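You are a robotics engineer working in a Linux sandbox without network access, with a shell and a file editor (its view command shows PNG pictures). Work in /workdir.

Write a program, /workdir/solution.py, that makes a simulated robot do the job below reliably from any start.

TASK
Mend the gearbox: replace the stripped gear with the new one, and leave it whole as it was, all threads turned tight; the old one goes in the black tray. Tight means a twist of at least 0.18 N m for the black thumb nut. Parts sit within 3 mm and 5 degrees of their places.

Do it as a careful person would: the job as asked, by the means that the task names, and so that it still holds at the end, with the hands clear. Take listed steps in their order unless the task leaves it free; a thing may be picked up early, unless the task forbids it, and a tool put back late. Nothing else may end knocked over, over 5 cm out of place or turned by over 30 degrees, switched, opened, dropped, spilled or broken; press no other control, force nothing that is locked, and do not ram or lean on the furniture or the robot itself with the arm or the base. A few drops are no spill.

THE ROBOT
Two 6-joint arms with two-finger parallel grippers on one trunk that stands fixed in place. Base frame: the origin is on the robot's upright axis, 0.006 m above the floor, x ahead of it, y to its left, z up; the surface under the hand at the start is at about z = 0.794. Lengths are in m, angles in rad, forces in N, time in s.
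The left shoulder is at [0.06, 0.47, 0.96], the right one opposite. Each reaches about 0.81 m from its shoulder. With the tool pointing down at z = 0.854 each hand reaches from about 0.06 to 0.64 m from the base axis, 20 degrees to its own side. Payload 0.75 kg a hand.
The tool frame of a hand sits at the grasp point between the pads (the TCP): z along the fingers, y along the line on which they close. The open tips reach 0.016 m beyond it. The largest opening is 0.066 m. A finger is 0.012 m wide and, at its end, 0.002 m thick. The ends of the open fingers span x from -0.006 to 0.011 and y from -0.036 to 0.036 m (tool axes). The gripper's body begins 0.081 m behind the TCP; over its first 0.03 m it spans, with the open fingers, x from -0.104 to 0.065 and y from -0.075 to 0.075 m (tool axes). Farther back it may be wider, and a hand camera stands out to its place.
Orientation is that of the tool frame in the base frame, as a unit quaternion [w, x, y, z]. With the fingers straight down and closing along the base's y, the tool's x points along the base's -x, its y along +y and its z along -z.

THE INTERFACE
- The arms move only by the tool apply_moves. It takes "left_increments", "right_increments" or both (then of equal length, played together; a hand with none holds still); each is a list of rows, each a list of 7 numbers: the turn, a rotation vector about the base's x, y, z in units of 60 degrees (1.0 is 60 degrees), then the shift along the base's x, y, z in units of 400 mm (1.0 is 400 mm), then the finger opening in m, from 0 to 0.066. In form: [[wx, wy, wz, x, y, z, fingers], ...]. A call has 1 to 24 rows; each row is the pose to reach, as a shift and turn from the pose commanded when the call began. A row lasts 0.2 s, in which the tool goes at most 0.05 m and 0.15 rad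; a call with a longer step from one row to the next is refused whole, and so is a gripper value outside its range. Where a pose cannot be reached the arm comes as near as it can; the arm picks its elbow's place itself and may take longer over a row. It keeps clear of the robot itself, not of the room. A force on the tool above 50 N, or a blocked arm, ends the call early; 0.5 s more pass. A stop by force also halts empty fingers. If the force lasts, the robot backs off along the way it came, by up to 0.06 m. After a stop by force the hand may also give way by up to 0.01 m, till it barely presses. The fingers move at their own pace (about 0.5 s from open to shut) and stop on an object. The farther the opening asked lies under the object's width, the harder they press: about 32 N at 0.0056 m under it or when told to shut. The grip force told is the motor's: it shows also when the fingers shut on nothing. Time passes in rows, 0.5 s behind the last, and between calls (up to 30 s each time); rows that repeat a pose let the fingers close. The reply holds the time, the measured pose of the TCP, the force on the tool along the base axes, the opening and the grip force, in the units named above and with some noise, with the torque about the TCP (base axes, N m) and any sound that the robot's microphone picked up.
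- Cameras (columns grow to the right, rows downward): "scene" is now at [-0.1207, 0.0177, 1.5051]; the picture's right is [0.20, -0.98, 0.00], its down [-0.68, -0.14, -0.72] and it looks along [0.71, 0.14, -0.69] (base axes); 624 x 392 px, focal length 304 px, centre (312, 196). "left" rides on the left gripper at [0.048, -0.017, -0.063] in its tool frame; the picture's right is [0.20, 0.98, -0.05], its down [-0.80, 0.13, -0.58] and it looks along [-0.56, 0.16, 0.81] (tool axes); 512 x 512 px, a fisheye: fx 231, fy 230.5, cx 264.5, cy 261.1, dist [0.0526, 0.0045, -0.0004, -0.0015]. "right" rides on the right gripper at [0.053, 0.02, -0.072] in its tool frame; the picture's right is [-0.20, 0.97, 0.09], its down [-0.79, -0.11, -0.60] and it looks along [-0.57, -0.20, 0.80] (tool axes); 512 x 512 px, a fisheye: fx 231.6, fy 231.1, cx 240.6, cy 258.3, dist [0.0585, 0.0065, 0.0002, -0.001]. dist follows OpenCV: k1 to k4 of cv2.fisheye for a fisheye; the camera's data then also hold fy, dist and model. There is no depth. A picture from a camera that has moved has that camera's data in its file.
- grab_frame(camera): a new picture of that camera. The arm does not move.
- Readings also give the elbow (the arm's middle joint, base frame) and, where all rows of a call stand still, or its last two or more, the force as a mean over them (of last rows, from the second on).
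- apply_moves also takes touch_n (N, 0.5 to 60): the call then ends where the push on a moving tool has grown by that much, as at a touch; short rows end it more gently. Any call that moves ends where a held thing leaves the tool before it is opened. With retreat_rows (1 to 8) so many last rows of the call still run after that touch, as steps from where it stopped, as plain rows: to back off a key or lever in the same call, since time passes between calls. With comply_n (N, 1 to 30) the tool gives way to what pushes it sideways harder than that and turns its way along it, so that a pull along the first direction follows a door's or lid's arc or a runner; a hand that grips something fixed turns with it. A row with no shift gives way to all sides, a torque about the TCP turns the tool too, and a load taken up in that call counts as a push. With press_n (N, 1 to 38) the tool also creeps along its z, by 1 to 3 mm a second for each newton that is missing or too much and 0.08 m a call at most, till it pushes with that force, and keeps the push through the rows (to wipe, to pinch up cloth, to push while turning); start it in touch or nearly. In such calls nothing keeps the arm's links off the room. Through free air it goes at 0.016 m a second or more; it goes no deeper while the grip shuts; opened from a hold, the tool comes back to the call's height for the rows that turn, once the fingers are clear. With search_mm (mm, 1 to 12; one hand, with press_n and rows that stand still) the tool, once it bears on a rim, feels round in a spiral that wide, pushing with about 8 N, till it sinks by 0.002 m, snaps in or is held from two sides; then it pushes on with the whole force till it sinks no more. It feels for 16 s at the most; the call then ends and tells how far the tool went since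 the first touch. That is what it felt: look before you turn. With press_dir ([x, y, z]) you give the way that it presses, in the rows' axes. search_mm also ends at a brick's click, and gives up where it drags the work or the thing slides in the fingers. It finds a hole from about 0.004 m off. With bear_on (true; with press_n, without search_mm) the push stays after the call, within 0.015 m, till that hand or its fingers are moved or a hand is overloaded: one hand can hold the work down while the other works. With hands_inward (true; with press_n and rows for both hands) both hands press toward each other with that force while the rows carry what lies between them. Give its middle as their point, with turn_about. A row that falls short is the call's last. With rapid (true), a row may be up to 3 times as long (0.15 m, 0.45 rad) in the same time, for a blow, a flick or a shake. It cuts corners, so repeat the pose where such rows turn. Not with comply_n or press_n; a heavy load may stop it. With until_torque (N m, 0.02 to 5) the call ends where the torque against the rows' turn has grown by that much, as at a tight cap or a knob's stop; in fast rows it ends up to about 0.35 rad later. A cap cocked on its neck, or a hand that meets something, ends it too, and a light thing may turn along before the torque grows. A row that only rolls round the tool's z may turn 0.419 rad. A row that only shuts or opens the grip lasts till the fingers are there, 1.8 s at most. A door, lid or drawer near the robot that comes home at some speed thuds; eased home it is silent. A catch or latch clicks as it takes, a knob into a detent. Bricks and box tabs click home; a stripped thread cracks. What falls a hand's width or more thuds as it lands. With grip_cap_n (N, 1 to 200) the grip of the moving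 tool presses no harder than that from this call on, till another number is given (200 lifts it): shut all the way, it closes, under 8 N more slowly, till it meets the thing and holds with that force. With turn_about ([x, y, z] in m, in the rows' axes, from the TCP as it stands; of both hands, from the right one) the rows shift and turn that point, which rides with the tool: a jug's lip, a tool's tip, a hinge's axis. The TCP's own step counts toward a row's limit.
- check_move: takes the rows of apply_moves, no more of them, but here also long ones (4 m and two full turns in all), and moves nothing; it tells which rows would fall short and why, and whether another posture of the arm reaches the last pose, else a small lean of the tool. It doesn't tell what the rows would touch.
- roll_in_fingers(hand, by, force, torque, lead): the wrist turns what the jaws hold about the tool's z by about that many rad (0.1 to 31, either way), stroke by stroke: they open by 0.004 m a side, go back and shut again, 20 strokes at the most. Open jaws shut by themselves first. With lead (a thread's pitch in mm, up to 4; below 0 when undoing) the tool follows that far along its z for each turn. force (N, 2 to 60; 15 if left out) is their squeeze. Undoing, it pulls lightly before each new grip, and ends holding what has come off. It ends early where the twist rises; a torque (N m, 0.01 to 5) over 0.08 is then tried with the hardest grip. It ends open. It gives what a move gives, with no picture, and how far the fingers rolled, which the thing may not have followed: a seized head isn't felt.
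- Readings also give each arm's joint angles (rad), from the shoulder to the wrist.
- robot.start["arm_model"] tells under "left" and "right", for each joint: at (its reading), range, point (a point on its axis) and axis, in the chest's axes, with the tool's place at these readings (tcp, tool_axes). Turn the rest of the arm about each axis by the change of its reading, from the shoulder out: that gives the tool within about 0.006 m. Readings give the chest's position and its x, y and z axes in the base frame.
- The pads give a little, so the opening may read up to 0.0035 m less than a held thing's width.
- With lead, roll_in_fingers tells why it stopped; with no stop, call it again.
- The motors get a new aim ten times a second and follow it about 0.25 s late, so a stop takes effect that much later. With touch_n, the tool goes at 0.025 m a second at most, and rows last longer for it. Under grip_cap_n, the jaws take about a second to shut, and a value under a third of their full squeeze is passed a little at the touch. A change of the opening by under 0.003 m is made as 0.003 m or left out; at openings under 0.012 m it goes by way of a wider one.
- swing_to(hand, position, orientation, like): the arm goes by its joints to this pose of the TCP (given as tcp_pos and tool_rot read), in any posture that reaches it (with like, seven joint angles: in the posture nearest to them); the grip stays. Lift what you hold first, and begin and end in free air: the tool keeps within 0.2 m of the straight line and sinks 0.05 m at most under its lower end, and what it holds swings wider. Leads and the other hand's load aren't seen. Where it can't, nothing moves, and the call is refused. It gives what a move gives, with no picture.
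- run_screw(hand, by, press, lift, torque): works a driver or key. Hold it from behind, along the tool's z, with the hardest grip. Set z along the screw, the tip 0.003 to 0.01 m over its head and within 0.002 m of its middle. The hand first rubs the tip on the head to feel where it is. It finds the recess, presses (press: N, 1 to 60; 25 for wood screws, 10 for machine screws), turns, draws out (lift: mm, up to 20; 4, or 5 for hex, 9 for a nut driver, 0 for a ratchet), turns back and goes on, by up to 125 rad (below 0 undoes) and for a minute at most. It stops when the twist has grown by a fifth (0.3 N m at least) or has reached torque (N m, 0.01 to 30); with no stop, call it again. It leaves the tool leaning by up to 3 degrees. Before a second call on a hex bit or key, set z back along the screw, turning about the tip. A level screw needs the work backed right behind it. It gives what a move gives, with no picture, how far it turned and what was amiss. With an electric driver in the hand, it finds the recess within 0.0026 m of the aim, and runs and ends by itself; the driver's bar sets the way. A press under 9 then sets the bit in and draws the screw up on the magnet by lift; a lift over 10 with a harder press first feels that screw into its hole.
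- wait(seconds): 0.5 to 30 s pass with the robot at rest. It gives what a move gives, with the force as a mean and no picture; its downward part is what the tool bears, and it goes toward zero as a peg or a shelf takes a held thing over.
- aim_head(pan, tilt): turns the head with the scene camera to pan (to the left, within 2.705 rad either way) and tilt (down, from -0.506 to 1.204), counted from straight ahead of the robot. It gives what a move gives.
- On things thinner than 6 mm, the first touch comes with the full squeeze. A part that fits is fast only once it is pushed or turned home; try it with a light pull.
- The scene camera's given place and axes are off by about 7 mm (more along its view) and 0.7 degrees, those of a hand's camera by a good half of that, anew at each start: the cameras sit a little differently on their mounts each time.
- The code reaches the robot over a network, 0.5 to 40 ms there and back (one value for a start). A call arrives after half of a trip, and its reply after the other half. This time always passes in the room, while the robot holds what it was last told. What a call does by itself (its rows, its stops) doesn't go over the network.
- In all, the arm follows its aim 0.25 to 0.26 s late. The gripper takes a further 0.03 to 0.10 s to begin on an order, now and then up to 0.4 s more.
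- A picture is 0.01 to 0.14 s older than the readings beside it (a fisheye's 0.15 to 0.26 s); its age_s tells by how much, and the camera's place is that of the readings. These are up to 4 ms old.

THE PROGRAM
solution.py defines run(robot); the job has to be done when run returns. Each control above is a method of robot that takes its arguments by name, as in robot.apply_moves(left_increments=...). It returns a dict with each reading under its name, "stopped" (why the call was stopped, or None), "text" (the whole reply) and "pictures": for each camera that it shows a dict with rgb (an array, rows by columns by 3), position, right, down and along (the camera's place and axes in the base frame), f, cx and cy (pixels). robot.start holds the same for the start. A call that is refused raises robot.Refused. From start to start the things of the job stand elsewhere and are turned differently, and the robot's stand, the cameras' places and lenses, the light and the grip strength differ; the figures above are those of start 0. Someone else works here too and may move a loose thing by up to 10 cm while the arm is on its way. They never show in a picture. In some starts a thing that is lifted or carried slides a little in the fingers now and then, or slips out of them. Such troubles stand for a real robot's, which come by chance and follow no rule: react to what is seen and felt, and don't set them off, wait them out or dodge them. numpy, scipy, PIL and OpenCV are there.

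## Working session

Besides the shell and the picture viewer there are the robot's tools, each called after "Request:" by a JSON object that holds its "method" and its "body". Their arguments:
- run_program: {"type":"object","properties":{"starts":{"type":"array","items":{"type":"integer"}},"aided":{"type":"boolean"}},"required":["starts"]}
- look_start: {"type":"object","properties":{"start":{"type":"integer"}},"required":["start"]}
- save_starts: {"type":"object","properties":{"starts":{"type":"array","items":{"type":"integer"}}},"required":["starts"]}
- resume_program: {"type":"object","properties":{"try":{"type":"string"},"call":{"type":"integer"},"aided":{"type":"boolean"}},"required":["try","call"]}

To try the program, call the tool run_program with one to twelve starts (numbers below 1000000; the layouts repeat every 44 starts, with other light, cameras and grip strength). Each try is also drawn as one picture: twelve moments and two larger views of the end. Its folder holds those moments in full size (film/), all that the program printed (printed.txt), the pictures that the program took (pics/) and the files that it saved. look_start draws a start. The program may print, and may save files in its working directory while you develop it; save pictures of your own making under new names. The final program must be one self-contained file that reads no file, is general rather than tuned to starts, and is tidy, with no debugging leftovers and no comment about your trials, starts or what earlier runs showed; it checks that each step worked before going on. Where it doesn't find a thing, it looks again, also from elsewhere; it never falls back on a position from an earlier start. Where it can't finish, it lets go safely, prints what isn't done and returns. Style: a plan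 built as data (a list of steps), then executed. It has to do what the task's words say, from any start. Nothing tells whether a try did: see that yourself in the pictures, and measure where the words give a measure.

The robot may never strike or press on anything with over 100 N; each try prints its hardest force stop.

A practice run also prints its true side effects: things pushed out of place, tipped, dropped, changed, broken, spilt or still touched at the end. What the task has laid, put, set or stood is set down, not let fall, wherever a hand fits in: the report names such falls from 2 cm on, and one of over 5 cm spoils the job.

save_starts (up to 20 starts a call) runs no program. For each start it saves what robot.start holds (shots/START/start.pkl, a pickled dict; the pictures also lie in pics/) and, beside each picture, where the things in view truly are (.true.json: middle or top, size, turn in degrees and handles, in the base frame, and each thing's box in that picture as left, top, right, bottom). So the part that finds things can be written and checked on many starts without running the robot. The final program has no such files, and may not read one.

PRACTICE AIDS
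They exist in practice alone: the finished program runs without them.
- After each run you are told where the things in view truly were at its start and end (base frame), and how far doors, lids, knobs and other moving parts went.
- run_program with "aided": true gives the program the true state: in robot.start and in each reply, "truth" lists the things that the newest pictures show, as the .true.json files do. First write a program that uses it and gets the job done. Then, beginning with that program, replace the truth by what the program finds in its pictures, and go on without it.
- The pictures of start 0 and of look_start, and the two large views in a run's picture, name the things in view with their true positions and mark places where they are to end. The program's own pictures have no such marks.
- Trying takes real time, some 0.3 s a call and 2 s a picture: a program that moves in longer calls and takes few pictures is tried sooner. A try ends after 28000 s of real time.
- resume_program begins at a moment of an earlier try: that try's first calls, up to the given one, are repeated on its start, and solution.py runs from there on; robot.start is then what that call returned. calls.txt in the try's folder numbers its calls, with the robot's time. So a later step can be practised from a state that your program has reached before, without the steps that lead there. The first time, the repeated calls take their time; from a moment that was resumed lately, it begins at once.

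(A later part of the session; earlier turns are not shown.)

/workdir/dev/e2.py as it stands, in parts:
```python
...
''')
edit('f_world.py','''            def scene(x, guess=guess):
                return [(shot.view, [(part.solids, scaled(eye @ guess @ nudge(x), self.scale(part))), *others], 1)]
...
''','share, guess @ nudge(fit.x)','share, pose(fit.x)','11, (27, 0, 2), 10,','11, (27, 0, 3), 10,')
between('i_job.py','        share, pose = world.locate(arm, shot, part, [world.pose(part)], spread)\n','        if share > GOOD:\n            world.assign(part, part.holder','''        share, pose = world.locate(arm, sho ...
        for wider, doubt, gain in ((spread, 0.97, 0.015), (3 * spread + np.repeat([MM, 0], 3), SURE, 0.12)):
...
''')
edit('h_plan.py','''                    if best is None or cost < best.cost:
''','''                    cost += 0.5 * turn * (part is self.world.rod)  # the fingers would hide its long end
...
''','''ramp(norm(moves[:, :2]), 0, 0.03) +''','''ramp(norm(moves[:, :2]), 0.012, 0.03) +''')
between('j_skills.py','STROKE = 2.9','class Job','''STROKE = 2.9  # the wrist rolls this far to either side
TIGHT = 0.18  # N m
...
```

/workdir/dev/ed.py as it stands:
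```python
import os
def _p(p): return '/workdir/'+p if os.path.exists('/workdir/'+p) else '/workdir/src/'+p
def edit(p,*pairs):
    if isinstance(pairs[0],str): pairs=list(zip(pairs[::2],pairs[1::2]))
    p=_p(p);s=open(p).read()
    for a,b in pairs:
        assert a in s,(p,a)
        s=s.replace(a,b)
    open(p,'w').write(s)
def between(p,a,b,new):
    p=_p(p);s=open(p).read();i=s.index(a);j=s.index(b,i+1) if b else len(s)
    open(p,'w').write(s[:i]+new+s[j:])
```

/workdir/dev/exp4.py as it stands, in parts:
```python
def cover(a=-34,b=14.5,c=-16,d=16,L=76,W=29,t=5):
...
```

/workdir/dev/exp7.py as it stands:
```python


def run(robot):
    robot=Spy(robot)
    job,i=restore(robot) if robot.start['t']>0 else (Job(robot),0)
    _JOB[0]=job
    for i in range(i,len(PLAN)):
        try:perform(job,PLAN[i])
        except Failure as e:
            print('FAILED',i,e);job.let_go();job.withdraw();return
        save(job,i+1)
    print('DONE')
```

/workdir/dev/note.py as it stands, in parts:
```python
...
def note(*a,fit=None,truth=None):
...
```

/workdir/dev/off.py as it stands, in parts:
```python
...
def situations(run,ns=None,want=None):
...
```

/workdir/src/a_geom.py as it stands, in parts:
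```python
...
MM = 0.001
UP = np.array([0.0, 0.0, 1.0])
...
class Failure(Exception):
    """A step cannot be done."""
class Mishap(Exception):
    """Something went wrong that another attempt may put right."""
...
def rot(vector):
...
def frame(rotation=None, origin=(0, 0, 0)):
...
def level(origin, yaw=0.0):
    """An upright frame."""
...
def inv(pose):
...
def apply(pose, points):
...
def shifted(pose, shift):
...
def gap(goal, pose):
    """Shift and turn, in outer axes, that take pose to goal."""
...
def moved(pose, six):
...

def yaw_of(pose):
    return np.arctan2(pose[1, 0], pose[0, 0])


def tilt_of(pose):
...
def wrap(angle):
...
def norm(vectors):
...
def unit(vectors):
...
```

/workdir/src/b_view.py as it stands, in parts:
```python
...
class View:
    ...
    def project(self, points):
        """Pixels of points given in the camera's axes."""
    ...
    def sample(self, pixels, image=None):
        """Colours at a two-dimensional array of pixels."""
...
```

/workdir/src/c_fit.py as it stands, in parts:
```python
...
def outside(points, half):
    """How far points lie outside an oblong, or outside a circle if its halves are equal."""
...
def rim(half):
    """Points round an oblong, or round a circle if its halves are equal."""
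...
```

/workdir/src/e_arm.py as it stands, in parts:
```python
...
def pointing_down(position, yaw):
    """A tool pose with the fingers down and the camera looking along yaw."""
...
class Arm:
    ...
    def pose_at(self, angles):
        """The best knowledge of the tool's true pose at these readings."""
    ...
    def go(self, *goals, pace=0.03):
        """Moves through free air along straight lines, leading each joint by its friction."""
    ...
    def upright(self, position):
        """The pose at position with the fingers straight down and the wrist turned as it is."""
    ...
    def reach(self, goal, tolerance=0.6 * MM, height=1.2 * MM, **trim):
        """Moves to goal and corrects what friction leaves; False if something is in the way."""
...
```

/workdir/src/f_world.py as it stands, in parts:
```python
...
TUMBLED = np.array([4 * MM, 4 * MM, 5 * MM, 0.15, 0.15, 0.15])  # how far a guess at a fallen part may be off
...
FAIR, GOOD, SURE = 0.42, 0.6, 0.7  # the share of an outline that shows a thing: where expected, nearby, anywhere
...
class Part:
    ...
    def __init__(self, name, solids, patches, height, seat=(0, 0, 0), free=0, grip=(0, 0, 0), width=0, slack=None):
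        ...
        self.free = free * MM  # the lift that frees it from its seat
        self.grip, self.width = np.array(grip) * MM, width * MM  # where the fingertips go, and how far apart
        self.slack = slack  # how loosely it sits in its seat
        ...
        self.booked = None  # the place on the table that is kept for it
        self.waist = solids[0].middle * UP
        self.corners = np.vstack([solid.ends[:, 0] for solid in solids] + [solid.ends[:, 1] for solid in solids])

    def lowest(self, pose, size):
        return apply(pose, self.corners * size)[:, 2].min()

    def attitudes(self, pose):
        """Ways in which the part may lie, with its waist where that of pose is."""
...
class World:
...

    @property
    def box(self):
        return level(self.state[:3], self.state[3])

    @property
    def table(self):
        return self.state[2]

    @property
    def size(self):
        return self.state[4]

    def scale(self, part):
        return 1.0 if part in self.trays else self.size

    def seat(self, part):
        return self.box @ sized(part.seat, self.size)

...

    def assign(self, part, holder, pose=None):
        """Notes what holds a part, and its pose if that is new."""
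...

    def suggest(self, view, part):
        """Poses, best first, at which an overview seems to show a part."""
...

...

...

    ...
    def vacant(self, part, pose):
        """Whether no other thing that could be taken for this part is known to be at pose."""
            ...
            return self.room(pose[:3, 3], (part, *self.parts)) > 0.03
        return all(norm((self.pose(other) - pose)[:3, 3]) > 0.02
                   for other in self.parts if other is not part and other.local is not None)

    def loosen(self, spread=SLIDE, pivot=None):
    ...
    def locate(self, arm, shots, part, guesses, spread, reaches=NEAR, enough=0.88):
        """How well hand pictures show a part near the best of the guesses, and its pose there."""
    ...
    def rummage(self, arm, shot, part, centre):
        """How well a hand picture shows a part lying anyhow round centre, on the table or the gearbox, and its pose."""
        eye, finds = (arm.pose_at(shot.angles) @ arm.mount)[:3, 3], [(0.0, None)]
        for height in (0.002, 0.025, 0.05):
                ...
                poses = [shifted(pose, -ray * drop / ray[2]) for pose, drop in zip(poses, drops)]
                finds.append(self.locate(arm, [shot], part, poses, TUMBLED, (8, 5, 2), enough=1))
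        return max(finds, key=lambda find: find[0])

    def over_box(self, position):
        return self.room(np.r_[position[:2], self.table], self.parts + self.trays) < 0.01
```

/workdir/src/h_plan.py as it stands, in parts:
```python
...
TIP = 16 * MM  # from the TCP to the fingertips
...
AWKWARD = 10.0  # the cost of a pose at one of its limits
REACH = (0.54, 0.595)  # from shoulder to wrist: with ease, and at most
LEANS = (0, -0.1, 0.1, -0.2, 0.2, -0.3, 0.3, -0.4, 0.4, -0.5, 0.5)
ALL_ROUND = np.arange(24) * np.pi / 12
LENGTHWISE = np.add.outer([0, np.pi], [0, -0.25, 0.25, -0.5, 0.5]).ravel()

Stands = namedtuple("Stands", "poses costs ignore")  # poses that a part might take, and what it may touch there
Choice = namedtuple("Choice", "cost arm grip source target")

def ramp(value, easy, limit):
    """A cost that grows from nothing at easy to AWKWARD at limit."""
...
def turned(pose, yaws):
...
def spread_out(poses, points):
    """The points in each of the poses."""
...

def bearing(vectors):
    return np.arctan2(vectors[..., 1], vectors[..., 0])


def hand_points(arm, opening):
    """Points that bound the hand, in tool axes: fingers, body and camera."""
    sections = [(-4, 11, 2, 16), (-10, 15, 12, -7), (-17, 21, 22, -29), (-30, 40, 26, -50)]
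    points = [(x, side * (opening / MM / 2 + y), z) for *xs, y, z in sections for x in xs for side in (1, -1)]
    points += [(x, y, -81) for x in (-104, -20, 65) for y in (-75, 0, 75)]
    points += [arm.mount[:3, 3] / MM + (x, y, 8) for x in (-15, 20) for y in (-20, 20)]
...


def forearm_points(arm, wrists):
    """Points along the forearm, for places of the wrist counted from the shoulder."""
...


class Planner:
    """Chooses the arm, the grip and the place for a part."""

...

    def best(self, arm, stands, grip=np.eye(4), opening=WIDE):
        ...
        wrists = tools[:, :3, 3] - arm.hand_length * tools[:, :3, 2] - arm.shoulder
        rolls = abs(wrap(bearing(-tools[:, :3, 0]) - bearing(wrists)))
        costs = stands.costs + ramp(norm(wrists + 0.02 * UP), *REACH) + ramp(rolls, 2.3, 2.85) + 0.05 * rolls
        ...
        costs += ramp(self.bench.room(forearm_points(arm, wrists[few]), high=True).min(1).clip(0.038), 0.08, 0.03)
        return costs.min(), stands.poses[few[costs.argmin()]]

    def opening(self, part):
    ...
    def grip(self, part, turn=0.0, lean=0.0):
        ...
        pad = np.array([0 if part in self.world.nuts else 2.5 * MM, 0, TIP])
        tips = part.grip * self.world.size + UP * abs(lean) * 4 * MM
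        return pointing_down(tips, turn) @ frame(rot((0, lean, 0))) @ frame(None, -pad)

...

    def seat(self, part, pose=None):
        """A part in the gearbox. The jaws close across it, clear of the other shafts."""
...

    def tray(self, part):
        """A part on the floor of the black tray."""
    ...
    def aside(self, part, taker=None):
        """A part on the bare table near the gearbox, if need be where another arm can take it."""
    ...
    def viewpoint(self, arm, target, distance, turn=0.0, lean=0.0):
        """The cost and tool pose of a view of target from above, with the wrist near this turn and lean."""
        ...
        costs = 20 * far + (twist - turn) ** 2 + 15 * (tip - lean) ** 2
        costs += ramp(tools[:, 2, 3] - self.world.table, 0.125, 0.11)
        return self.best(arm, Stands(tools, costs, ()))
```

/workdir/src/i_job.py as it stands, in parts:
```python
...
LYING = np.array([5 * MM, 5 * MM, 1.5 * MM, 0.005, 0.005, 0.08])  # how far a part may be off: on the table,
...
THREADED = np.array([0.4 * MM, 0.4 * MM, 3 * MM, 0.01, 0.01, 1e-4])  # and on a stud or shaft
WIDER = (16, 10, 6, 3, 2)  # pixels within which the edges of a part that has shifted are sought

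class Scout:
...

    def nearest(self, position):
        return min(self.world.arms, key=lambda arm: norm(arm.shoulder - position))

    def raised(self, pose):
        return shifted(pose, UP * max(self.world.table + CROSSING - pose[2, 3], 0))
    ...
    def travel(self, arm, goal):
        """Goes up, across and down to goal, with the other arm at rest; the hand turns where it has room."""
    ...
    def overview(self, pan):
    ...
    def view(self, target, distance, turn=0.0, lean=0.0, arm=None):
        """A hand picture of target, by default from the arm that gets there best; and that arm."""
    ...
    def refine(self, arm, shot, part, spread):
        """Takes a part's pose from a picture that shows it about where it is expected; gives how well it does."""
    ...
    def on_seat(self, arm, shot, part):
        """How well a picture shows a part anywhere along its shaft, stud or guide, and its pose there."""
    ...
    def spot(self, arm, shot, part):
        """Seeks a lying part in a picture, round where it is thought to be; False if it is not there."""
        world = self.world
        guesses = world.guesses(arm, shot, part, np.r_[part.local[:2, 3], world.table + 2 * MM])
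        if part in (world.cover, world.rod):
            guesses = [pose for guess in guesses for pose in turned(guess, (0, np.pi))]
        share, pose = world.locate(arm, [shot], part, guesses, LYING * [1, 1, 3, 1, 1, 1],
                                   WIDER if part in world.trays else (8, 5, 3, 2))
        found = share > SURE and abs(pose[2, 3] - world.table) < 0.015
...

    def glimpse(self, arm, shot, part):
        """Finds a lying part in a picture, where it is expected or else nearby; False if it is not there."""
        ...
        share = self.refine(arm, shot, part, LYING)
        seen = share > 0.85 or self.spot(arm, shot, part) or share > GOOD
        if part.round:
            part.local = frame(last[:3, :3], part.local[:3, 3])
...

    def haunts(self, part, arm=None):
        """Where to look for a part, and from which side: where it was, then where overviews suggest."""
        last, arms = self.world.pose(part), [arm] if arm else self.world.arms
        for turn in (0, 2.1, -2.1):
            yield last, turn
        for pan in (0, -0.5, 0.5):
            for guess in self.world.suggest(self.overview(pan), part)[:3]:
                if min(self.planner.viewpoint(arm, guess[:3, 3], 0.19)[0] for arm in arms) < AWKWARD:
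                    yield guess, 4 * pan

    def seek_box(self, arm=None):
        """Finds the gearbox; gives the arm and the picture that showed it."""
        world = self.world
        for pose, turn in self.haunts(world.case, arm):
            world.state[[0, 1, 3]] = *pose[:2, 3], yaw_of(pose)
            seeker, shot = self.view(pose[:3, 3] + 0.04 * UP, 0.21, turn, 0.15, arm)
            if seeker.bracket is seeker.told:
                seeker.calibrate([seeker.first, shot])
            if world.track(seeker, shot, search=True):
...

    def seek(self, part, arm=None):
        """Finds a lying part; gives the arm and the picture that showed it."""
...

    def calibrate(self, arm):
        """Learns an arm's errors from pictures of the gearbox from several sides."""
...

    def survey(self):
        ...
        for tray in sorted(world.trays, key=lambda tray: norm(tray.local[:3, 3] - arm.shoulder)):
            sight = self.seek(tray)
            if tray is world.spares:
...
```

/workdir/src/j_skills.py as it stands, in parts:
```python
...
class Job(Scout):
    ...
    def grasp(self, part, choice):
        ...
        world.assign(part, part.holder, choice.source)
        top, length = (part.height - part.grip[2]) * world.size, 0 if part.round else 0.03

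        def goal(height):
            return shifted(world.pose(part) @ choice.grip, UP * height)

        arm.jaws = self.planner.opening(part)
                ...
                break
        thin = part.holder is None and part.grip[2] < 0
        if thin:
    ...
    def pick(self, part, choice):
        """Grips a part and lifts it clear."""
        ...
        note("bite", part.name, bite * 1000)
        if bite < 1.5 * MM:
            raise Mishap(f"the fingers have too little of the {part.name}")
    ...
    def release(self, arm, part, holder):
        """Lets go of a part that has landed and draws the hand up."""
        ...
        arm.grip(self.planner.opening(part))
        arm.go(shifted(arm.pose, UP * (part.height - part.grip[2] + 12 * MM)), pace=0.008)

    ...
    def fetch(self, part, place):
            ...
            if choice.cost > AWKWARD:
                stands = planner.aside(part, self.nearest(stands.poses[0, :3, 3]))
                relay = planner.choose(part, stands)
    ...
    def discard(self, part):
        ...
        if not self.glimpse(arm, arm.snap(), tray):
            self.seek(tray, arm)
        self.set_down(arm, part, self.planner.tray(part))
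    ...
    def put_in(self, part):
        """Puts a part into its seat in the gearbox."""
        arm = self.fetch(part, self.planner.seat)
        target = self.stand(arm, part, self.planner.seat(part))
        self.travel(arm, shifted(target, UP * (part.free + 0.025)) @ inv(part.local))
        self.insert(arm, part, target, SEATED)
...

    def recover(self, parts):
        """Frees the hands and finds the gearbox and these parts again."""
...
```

View /workdir/dev/m.png

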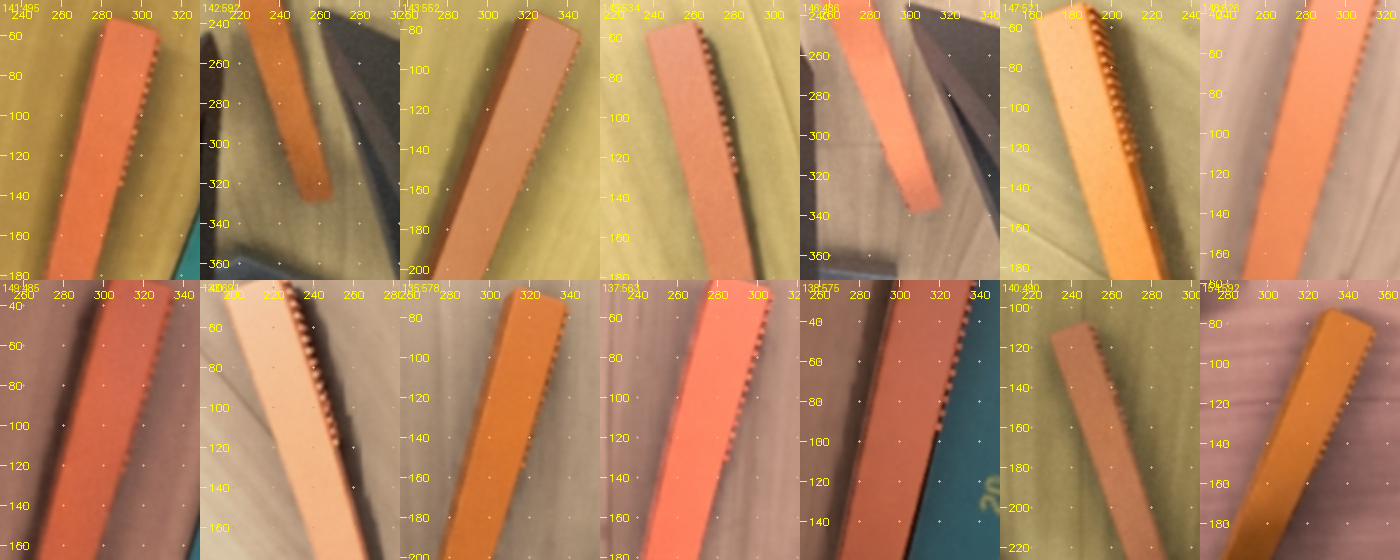

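```bash
cd /workdir && cp -r src src_bak8b && cat > /tmp/e.py <<'E'
import sys;sys.path.insert(0,'/workdir/dev')
from ed import *
edit('f_world.py','''        self.grip, self.width = np.array(grip) * MM, width * MM  # where''','''        self.grip, self.neck = np.array(grip) * MM, width * MM  # where''',
'''        self.waist = solids[0].middle * UP
''','''        self.upset = 0.0  # how far it has toppled: about its y if it is round, else about its x
        self.waist = solids[0].middle * UP
''','''    def lowest(self, pose, size):''','''    @property
    def width(self):
        """Its width between the fingers; once toppled, it is taken by its waist."""
        return 2 * self.half[1] if self.upset else self.neck

    def lay(self, pose):
        """Notes that it lies loose at this pose."""
        axis = pose[:3, 2 if self.round else 0]
        tilt = np.arccos(axis[2]) if self.round else -np.arcsin(axis[2])
        turn = rot(UP * bearing(axis)) @ rot((0, tilt * (abs(tilt) > 0.08), 0))
        if self.height < self.half[1] / 4 and tilt_of(pose) > 0.08:
            turn = pose[:3, :3]
        self.holder, self.local = None, frame(turn, apply(pose, self.waist) - turn @ self.waist)
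        self.upset = tilt * (self.round and tilt > 0.3)

    def lowest(self, pose, size):''','''    def suggest(self, view, part):''','''    def nooks(self, points):
        """How far points are from the single pieces of the gearbox."""
        room = np.full(points.shape[:-1], 1.0)
        for part in [part for part in (self.case, *self.parts) if part.holder is self]:
            local = apply(inv(self.pose(part)), points) / self.size
            for solid in part.solids:
                room = np.minimum(room, (local @ solid.planes[:, :3].T + solid.planes[:, 3]).max(-1))
        return room

    def suggest(self, view, part):''','''        return all(norm((self.pose(other) - pose)[:3, 3]) > 0.02
                   for other in self.parts if other is not part and other.local is not None)
''','''        return all(norm((self.pose(other) - pose)[:3, 3]) > 1.4 * part.half[1] for other in self.parts
                   if other is not part and other.patches == part.patches and other.local is not None)
''','''                finds.append(self.locate(arm, [shot], part, poses, TUMBLED, (8, 5, 2), enough=1))
        return max(finds, key=lambda find: find[0])

    def over_box(self, position):
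        return self.room(np.r_[position[:2], self.table], self.parts + self.trays) < 0.01
''','''                finds.append(self.locate(arm, [shot], part, poses, TUMBLED, (8, 5, 2), enough=1))
        return [pose for share, pose in sorted(finds, key=lambda find: -find[0]) if share > SURE and self.vacant(part, pose)]

    def over_box(self, points):
        """Whether any of these points is over the gearbox or close beside it."""
        return np.min(self.room(points * [1, 1, 0] + UP * self.table, self.parts + self.trays)) < 0.01

    def ripple(self, arm, shot, y, z):
        """How clearly a hand picture shows teeth along the line (y, z) at the rod's inner end."""
        x = np.arange(-44, -12, 0.4)
        points = np.column_stack([x, 0 * x + y, 0 * x + z]) * MM * self.size
        eye = inv(arm.pose_at(shot.angles) @ arm.mount)
        light = np.log(shot.view.sample(shot.view.project(apply(eye @ self.rod.local, points))[None])[0] + 12.0)
        waves = np.exp(2j * np.pi * x / np.linspace(2.9, 3.4, 6)[:, None]) * np.hanning(len(x))
        return norm(waves @ (light - light.mean(0))).max() / len(x)
''','''        """How well a hand picture shows a part lying anyhow round centre, on the table or the gearbox, and its pose."""
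        eye, finds = (arm.pose_at(shot.angles) @ arm.mount)[:3, 3], [(0.0, None)]''','''        """Poses round centre, best first, at which a hand picture shows a part lying anyhow, also on the gearbox."""
        eye, finds = (arm.pose_at(shot.angles) @ arm.mount)[:3, 3], []''')
edit('h_plan.py','''def bearing(vectors):
    return np.arctan2(vectors[..., 1], vectors[..., 0])
''','''def way_up(tool):
    """The steepest way up that runs along the pads."""
    return unit(UP - tool[:3, 1] * tool[2, 1])
''','''ALL_ROUND = ''','''STOOPS = (0, -0.2, 0.2, -0.5, 0.5, -0.7, 0.7)  # leans for a toppled part
ALL_ROUND = ''','''Stands = namedtuple("Stands", "poses costs ignore")  # poses that a part might take, and what it may touch there
''','''# Poses that a part might take, what it may touch there, and whether it lies among the gearbox's pieces.
Stands = namedtuple("Stands", "poses costs ignore cramped", defaults=[False])
''','for x in (-104, -20, 65) for y in (-75, 0, 75)]','for x in (-104, -20, 65) for y in np.linspace(-75, 75, 5)]')
between('h_plan.py','def forearm_points(','class Planner','''def elbow_places(arm, wrists):
    """Places of the elbow for places of the wrist, both counted from the shoulder."""
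    rise = unit(UP - unit(wrists) * unit(wrists)[:, 2:])
    return wrists / 2 + rise * np.sqrt(np.maximum(arm.link_length ** 2 - norm(wrists / 2) ** 2, 0))[:, None]


''')
between('h_plan.py','        rolls = abs(wrap(bearing(','        return costs.min(), stands','''        elbows = elbow_places(arm, wrists)
        hinges = np.cross(unit(wrists - elbows), tools[:, :3, 2])
        rolls = np.arccos((unit(hinges) * tools[:, :3, 1]).sum(1).clip(-1, 1))
        costs = stands.costs + ramp(norm(wrists + 0.02 * UP), *REACH) + ramp(rolls, 2.3, 2.85) + 0.05 * rolls
        costs += ramp((hinges * unit(np.cross(UP, wrists))).sum(1), 0.4, 0.1)  # a straight wrist would flip
        few = np.argsort(costs)[:300]
        points = spread_out(tools[few], hand_points(arm, opening))
        forearms = arm.shoulder + np.linspace(elbows[few], wrists[few], 6, axis=1)[:, 1:]
        costs = costs[few] + ramp(self.world.room(points, stands.ignore).min(1), 0.025, 0.002)
        costs += ramp(points[:, 16:, 2].min(1) - self.world.table, 0.02, 0.004)
        costs += ramp(self.bench.room(points).min(1), 0.04, -0.004)
        costs += ramp(self.bench.room(forearms, high=True).min(1).clip(0.038), 0.08, 0.03)
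        if stands.cramped:
            costs += ramp(self.world.nooks(points).min(1), 0.012, -0.002)
''')
between('h_plan.py','        tips = part.grip * self.world.size + UP * abs(lean)','    def seat(self, part, pose=None):','''        size, leaning = self.world.size, frame(rot((0, lean, 0)))
        if part.upset and part.round:
            height = apply(part.local, part.waist * size)[2] - part.lowest(part.local, size)
            above = pointing_down(UP * max(9 * MM - height, 0), turn) @ leaning @ frame(None, UP * 5 * MM - pad)
            return frame(rot((0, -part.upset, 0)), part.waist * size) @ above
        return pointing_down(part.grip * size + UP * abs(lean) * 4 * MM, turn) @ leaning @ frame(None, -pad)

    def choose(self, part, targets):
        """The best way to take a part from where it is to one of the targets."""
        sources, best, toppled = self.present(part), None, part.upset and part.round
        steepest = 2 if toppled else 0.42 if self.world in (*sources.ignore, *targets.ignore) else 0.7
        for lean in STOOPS if toppled else LEANS[:1] if part in self.world.nuts else LEANS:
            for arm in self.world.arms:
                for turn in (0,) if part.round and not toppled else (0, np.pi):
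                    grip = self.grip(part, turn, lean)
                    cost, source = self.best(arm, sources, grip, self.opening(part))
                    cost += ramp(abs(lean), -0.2, steepest)
                    cost += 0.5 * turn * (part is self.world.rod)  # the fingers would hide its long end
                    if best is None or cost < best.cost:
                        more, target = self.best(arm, targets, grip, self.opening(part))
                        if best is None or cost + more < best.cost:
                            best = Choice(cost + more, arm, grip, source, target)
        return best

    def righting(self, part):
        """The best way to take up a toppled part and to let go of it nearer upright."""
        stands, ways = self.aside(part), []
        outward = stands.poses[:, :3, 3] - self.world.nearest(part.local[:3, 3]).shoulder
        costs = stands.costs + 3 * np.cos(bearing(outward) - bearing(stands.poses[:, :3, 0])) ** 2 * part.round
        for by in (1.4, 1.2, 0.9, 0.5) if part.round else (0.9,):
            tilt = max(part.upset - by, 0) * part.round
            tipped = frame(rot((0, tilt, 0) if part.round else (-np.sign(part.upset) * by, 0, 0)))
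            tipped[2, 3] = -part.lowest(tipped, self.world.size)
            choice = self.choose(part, Stands(stands.poses @ tipped, costs, stands.ignore))
            ways.append((choice.cost + 30 * max(tilt, 0.3), choice))
        return min(ways, key=lambda way: way[0])[1]

    def present(self, part):
        """A part where it is."""
        world, pose = self.world, self.world.pose(part)
        if part.holder is world:
            return self.seat(part, frame(world.box[:3, :3], pose[:3, 3]) if part.round else pose)
        around = [tray for tray in world.trays if outside(apply(inv(tray.local), pose[:3, 3]), tray.half) < 0]
        cramped = bool(world.over_box(apply(pose, rim(part.half))))
        poses = turned(pose, ALL_ROUND if part.round and tilt_of(pose) < 0.31 else [0])
        return Stands(poses, 0.0, (part, *around, *[world] * cramped), cramped)

''')
edit('h_plan.py','''        costs += ramp(tools[:, 2, 3] - self.world.table, 0.125, 0.11)
''','''        costs += ramp(tools[:, 2, 3] - min(self.world.table + 0.11, target[2] + distance - 0.08), 0.015, 0)
''')
edit('a_geom.py','''def yaw_of(pose):
    return np.arctan2(pose[1, 0], pose[0, 0])
''','''def bearing(vectors):
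    return np.arctan2(vectors[..., 1], vectors[..., 0])


def yaw_of(pose):
    return bearing(pose[:3, 0])
''')
edit('f_world.py','''    def scale(self, part):''','''    def nearest(self, position):
        return min(self.arms, key=lambda arm: norm(arm.shoulder - position))

    def scale(self, part):''')
edit('i_job.py','''    def nearest(self, position):
        return min(self.world.arms, key=lambda arm: norm(arm.shoulder - position))

''','','''        seen = share > 0.85 or self.spot(arm, shot, part) or share > GOOD
''','''        flat = last[2, 2] > 0.99 and last[2, 3] < self.world.table + 0.01
        seen = share > 0.85 or flat and self.spot(arm, shot, part) or share > GOOD
''')
between('i_job.py','    def haunts(self','    def seek_box(','''    def haunts(self, part, arm=None):
        """Where to look for a part, and from which side: where it was, where overviews suggest, then all over."""
        world, last = self.world, self.world.pose(part)

        def within_reach(poses):
            return (pose for pose in poses if any(self.planner.viewpoint(one, pose[:3, 3], 0.19)[0] < AWKWARD
                                                  for one in ([arm] if arm else world.arms)))

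        for turn in (0, 2.1, -2.1):
            yield last, turn
        for pan in (0, -0.5, 0.5):
            for guess in within_reach(world.suggest(self.overview(pan), part)[:3]):
                yield guess, 4 * pan
        places = [level((x, y, world.table)) for x in (0.33, 0.52) for y in np.linspace(-0.6, 0.6, 7)]
        for place in within_reach(sorted([world.box, *places], key=lambda pose: norm((pose - last)[:2, 3]))):
            yield place, 0

''')
between('i_job.py','    def seek(self, part, arm=None):','    def calibrate(','''    def seek_tray(self, tray, arm=None):
        """Finds a tray; gives the arm and the picture that showed it. Given an arm, it keeps to that one."""
        for pose, turn in self.haunts(tray, arm):
            tray.local = level((*pose[:2, 3], self.world.table), yaw_of(pose))
            seeker, shot = self.view(tray.local[:3, 3], 0.19, turn, arm=arm)
            if self.spot(seeker, shot, tray):
                note("found", tray.name, tray.local[:3, 3] * 1000)
                return seeker, shot
            if arm and turn < 0:
                raise Mishap(f"the {tray.name} is not where it was")
        raise Failure(f"the {tray.name} is nowhere to be seen")

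    def inspect(self, part, pose):
        """Looks from three sides at what seems to be a part; gives its pose, or None if it is something else."""
        arm, shots = None, []
        for turn, lean in ((-1.6, 0), (0, 0.5), (1.6, 0)):
            arm, shot = self.view(apply(pose, part.waist), 0.15, turn, lean, arm)
            shots.append(shot)
        share, pose = self.world.locate(arm, shots, part, [pose, *part.attitudes(pose)], TUMBLED, (12, 8, 5, 3, 2), 1.1)
        note("inspect", part.name, share, pose[:3, 3] * 1000, np.degrees(np.arccos(pose[2, 2])))
        return pose if share > SURE and self.world.vacant(part, pose) else None

    def seek(self, part):
        """Finds a loose part, however it lies."""
        world, refuted = self.world, []
        for place, turn in self.haunts(part):
            part.lay(level((*place[:2, 3], world.table)))
            arm, shot = self.view(part.local[:3, 3], 0.19, turn)
            for guess in world.rummage(arm, shot, part, place[:3, 3])[:2]:
                if all(norm((guess - other)[:3, 3]) > 0.01 for other in refuted[-3:]):
                    pose = self.inspect(part, guess)
                    if pose is not None:
                        return part.lay(pose)
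                    refuted.append(guess)
        raise Failure(f"the {part.name} is nowhere to be seen")

    def rolled(self, rod):
        """How far the lying rod has rolled, told by the side on which its teeth are."""
        world, sides, top = self.world, [], []
        target = apply(rod.local, (-0.028, 0, 0.005))
        arm = world.nearest(target)
        for side in (1, -1):
            turn = wrap(yaw_of(rod.local) - side * np.pi / 2 - bearing(target - arm.shoulder))
            shot = self.view(target, 0.115, turn, arm=arm)[1]
            self.refine(arm, shot, rod, LYING)
            sides.append(max(world.ripple(arm, shot, side * y, z) for y in (5, 6) for z in (3, 6, 9)))
            top.append(min(world.ripple(arm, shot, y, 11) for y in (-1, 1)))
        note("ripple", *sides, *top)
        if max(top) > TOOTHED:
            return np.pi / 2
        return -np.pi / 2 if max(sides) < TOOTHED else np.pi * np.argmax(sides)

''')
edit('i_job.py','sight = self.seek(tray)','sight = self.seek_tray(tray)','''WIDER = (''','''TOOTHED = 0.01  # the least ripple that teeth make in a picture
WIDER = (''')
edit('j_skills.py','self.nearest(','self.world.nearest(','self.seek(tray, arm)','self.seek_tray(tray, arm)',
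'''        top, length = (part.height - part.grip[2]) * world.size, 0 if part.round else 0.03

        def goal(height):
            return shifted(world.pose(part) @ choice.grip, UP * height)
''','''        top = (part.half[1] + 5 * MM if part.upset else part.height - part.grip[2]) * world.size
        length = 0 if part.round else 0.03

        def goal(height):
            tool = world.pose(part) @ choice.grip
            return shifted(tool, way_up(tool) * height)
''','thin = part.holder is None and part.grip[2] < 0','thin = part.holder is None and apply(part.local, part.grip)[2] < world.table + 3 * MM and part is world.cover',
'if bite < 1.5 * MM:','if bite < 1.5 * MM and not part.upset:',
'''arm.go(shifted(arm.pose, UP * (part.height - part.grip[2] + 12 * MM)), pace=0.008)''','''arm.go(shifted(arm.pose, way_up(arm.pose) * (part.height - part.grip[2] + 12 * MM)), pace=0.008)''',
'''        """Puts a part into its seat in the gearbox."""
''','''        """Puts a part into its seat in the gearbox."""
        if part is self.world.cover and self.world.rod.holder is not self.world:
            self.align(self.world.rod)
''','''        world = self.world
        arm = self.view(apply(world.seat(rod)''','''        world = self.world
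        if rod.holder is not world:
            if world.cover.holder is world:
                raise Mishap(f"the {rod.name} is not in its guide")
            self.put_in(rod)
        arm = self.view(apply(world.seat(rod)''')
between('j_skills.py','    def recover(self',None,'''    def retrieve(self, part):
        """Finds a part that has gone astray, and leaves it upright and clear of the gearbox."""
        world, planner = self.world, self.planner
        for _ in range(8):
            self.seek(part)
            stray = planner.present(part).cramped or tilt_of(part.local) > 0.1
            if part is world.rod and not stray:
                part.upset = self.rolled(part)
            if not part.upset and not stray:
                return
            choice = planner.righting(part) if part.upset else planner.choose(part, planner.aside(part))
            note("retrieve", part.name, part.upset, choice.arm.side, choice.cost, [round(tilt_of(p @ choice.grip), 2) for p in choice[3:]], choice.target[:3, 3] * 1000)
            self.pick(part, choice)
            if part.upset:
                goal = choice.target @ choice.grip
                goal[2, 3] += world.table + 3 * MM - part.lowest(goal @ part.local, world.size)
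                self.travel(choice.arm, shifted(goal, 0.02 * UP))
                choice.arm.reach(goal, 5 * MM, 1.5 * MM)
                self.release(choice.arm, part, None)
            else:
                self.set_down(choice.arm, part, planner.aside(part))
        raise Failure(f"the {part.name} does not stand upright")

    def recover(self, parts):
        """Frees the hands and finds the gearbox and these parts again, and the rod, which lies loose in it."""
        world = self.world
        touched = any(world.room(apply(arm.pose, (0, 0, TIP)), world.parts + world.trays) < 0.01 for arm in world.arms)
        self.let_go()
        if self.home is None:
            return
        last = world.box
        arm, shot = self.seek_box()
        if not touched and norm((world.box - last)[:2, 3]) > 0.02:
            self.home = moved(self.home, gap(world.box, last))  # someone else has moved it
        exposed = world.rod.holder is world and world.cover.holder is not world and world.rod not in parts
        for part in parts + [world.rod] * exposed:
            share, pose = self.on_seat(arm, shot, part)
            note("on_seat", part.name, share)
            if share > (GOOD if part.holder is world else SURE):
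                world.assign(part, world, pose)
                part.upset = 0.0
            else:
                world.assign(part, None)
                self.retrieve(part)
                arm, shot = self.seek_box()

''')
E
python /tmp/e.py && ./dbg.sh; cd dev; cat > e_rip.py <<'E'
from off import *
for run in sys.argv[1:]:
    o=run[-3:]
    for n,job,arm,shot,T,st in situations(run,want=lambda j,a,s:'sight' in s and j.world.rod.holder is None and norm((a.pose-j.world.rod.local)[:3,3])<.075):
        w=job.world;job.glimpse(arm,shot,w.rod);e=(inv(w.rod.local)@arm.pose@arm.mount)[:3,3]-(-.028,0,.005)
        S=[max(w.ripple(arm,shot,s*y,z) for y in(5,6) for z in(3,6,9)) for s in(1,-1)]+[min(w.ripple(arm,shot,y,11) for y in(-1,1))]
        o+=f' | d{norm(e)*1e3:.0f} y{e[1]*1e3:.0f}: '+' '.join('%.1f'%(s*1e3) for s in S)
    print(o)
E
python e_rip.py 025_start{141,142,143,145,146,147,148,149} 023_start{133,135,137,138,140,154}
```

```text
141 | d100 y-11: 9.2 3.8 1.3 | d118 y-9: 4.6 4.4 1.5 | d94 y-11: 16.5 4.5 1.4
142 | d150 y-13: 2.8 2.8 1.0 | d163 y-12: 3.6 2.5 1.0 | d141 y-11: 2.8 2.7 1.4
143 | d98 y-7: 12.4 5.5 1.2 | d110 y-17: 6.6 5.0 1.2 | d91 y-17: 4.7 3.5 1.4
145 | d104 y3: 7.3 2.5 0.8 | d122 y5: 9.8 3.1 1.7 | d99 y5: 9.3 2.2 2.0
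146 | d151 y-11: 3.4 3.1 0.9 | d164 y-13: 2.4 4.3 0.6 | d144 y-10: 2.7 2.4 1.0
147 | d106 y20: 18.6 3.4 1.5 | d102 y21: 11.2 6.1 1.5
148 | d98 y-11: 7.3 2.1 0.9 | d118 y-9: 2.2 2.3 1.0 | d98 y-9: 3.7 2.6 0.5
149 | d89 y-8: 5.4 8.2 2.3 | d110 y-6: 5.5 3.9 1.6 | d81 y-10: 5.3 5.3 2.0
133 | d96 y14: 24.0 5.4 0.9 | d122 y15: 10.6 1.7 0.5 | d94 y11: 18.2 5.4 0.4
135 | d97 y-17: 15.3 4.3 3.0 | d116 y-16: 9.4 6.0 2.2 | d94 y-17: 5.5 3.2 1.8
137 | d109 y-12: 14.5 3.4 0.7 | d118 y-11: 8.3 3.4 0.6 | d99 y-13: 15.2 2.2 0.7
138 | d104 y-8: 13.7 3.7 0.5 | d126 y-14: 13.5 5.5 1.5 | d111 y17: 16.4 9.1 1.1 | d94 y-14: 23.7 6.8 1.3
140 | d113 y14: 8.0 4.3 2.7 | d130 y14: 8.0 3.5 2.0 | d112 y11: 11.0 3.1 2.5
154 | d125 y16: 2.2 1.7 0.9 | d168 y20: 3.2 1.5 0.4 | d102 y-19: 8.9 8.0 1.8 | d142 y18: 0.8 0.6 0.6 | d120 y-16: 7.6 5.2 1.3 | d100 y-18: 6.9 6.2 1.7
```

```bash
cd /workdir && wc -l src/*.py && cat dbg.sh
```

```text
   101 src/a_geom.py
    44 src/b_view.py
   243 src/c_fit.py
    51 src/d_models.py
   288 src/e_arm.py
   326 src/f_world.py
    56 src/g_bench.py
   205 src/h_plan.py
   240 src/i_job.py
   539 src/j_skills.py
    56 src/z_plan.py
  2149 total
#!/bin/bash
cd /workdir; ./build.sh src/z_plan.py dev/note.py dev/exp7.py "$@"; python3 -m pyflakes solution.py 2>/dev/null | grep -v redefinition
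```

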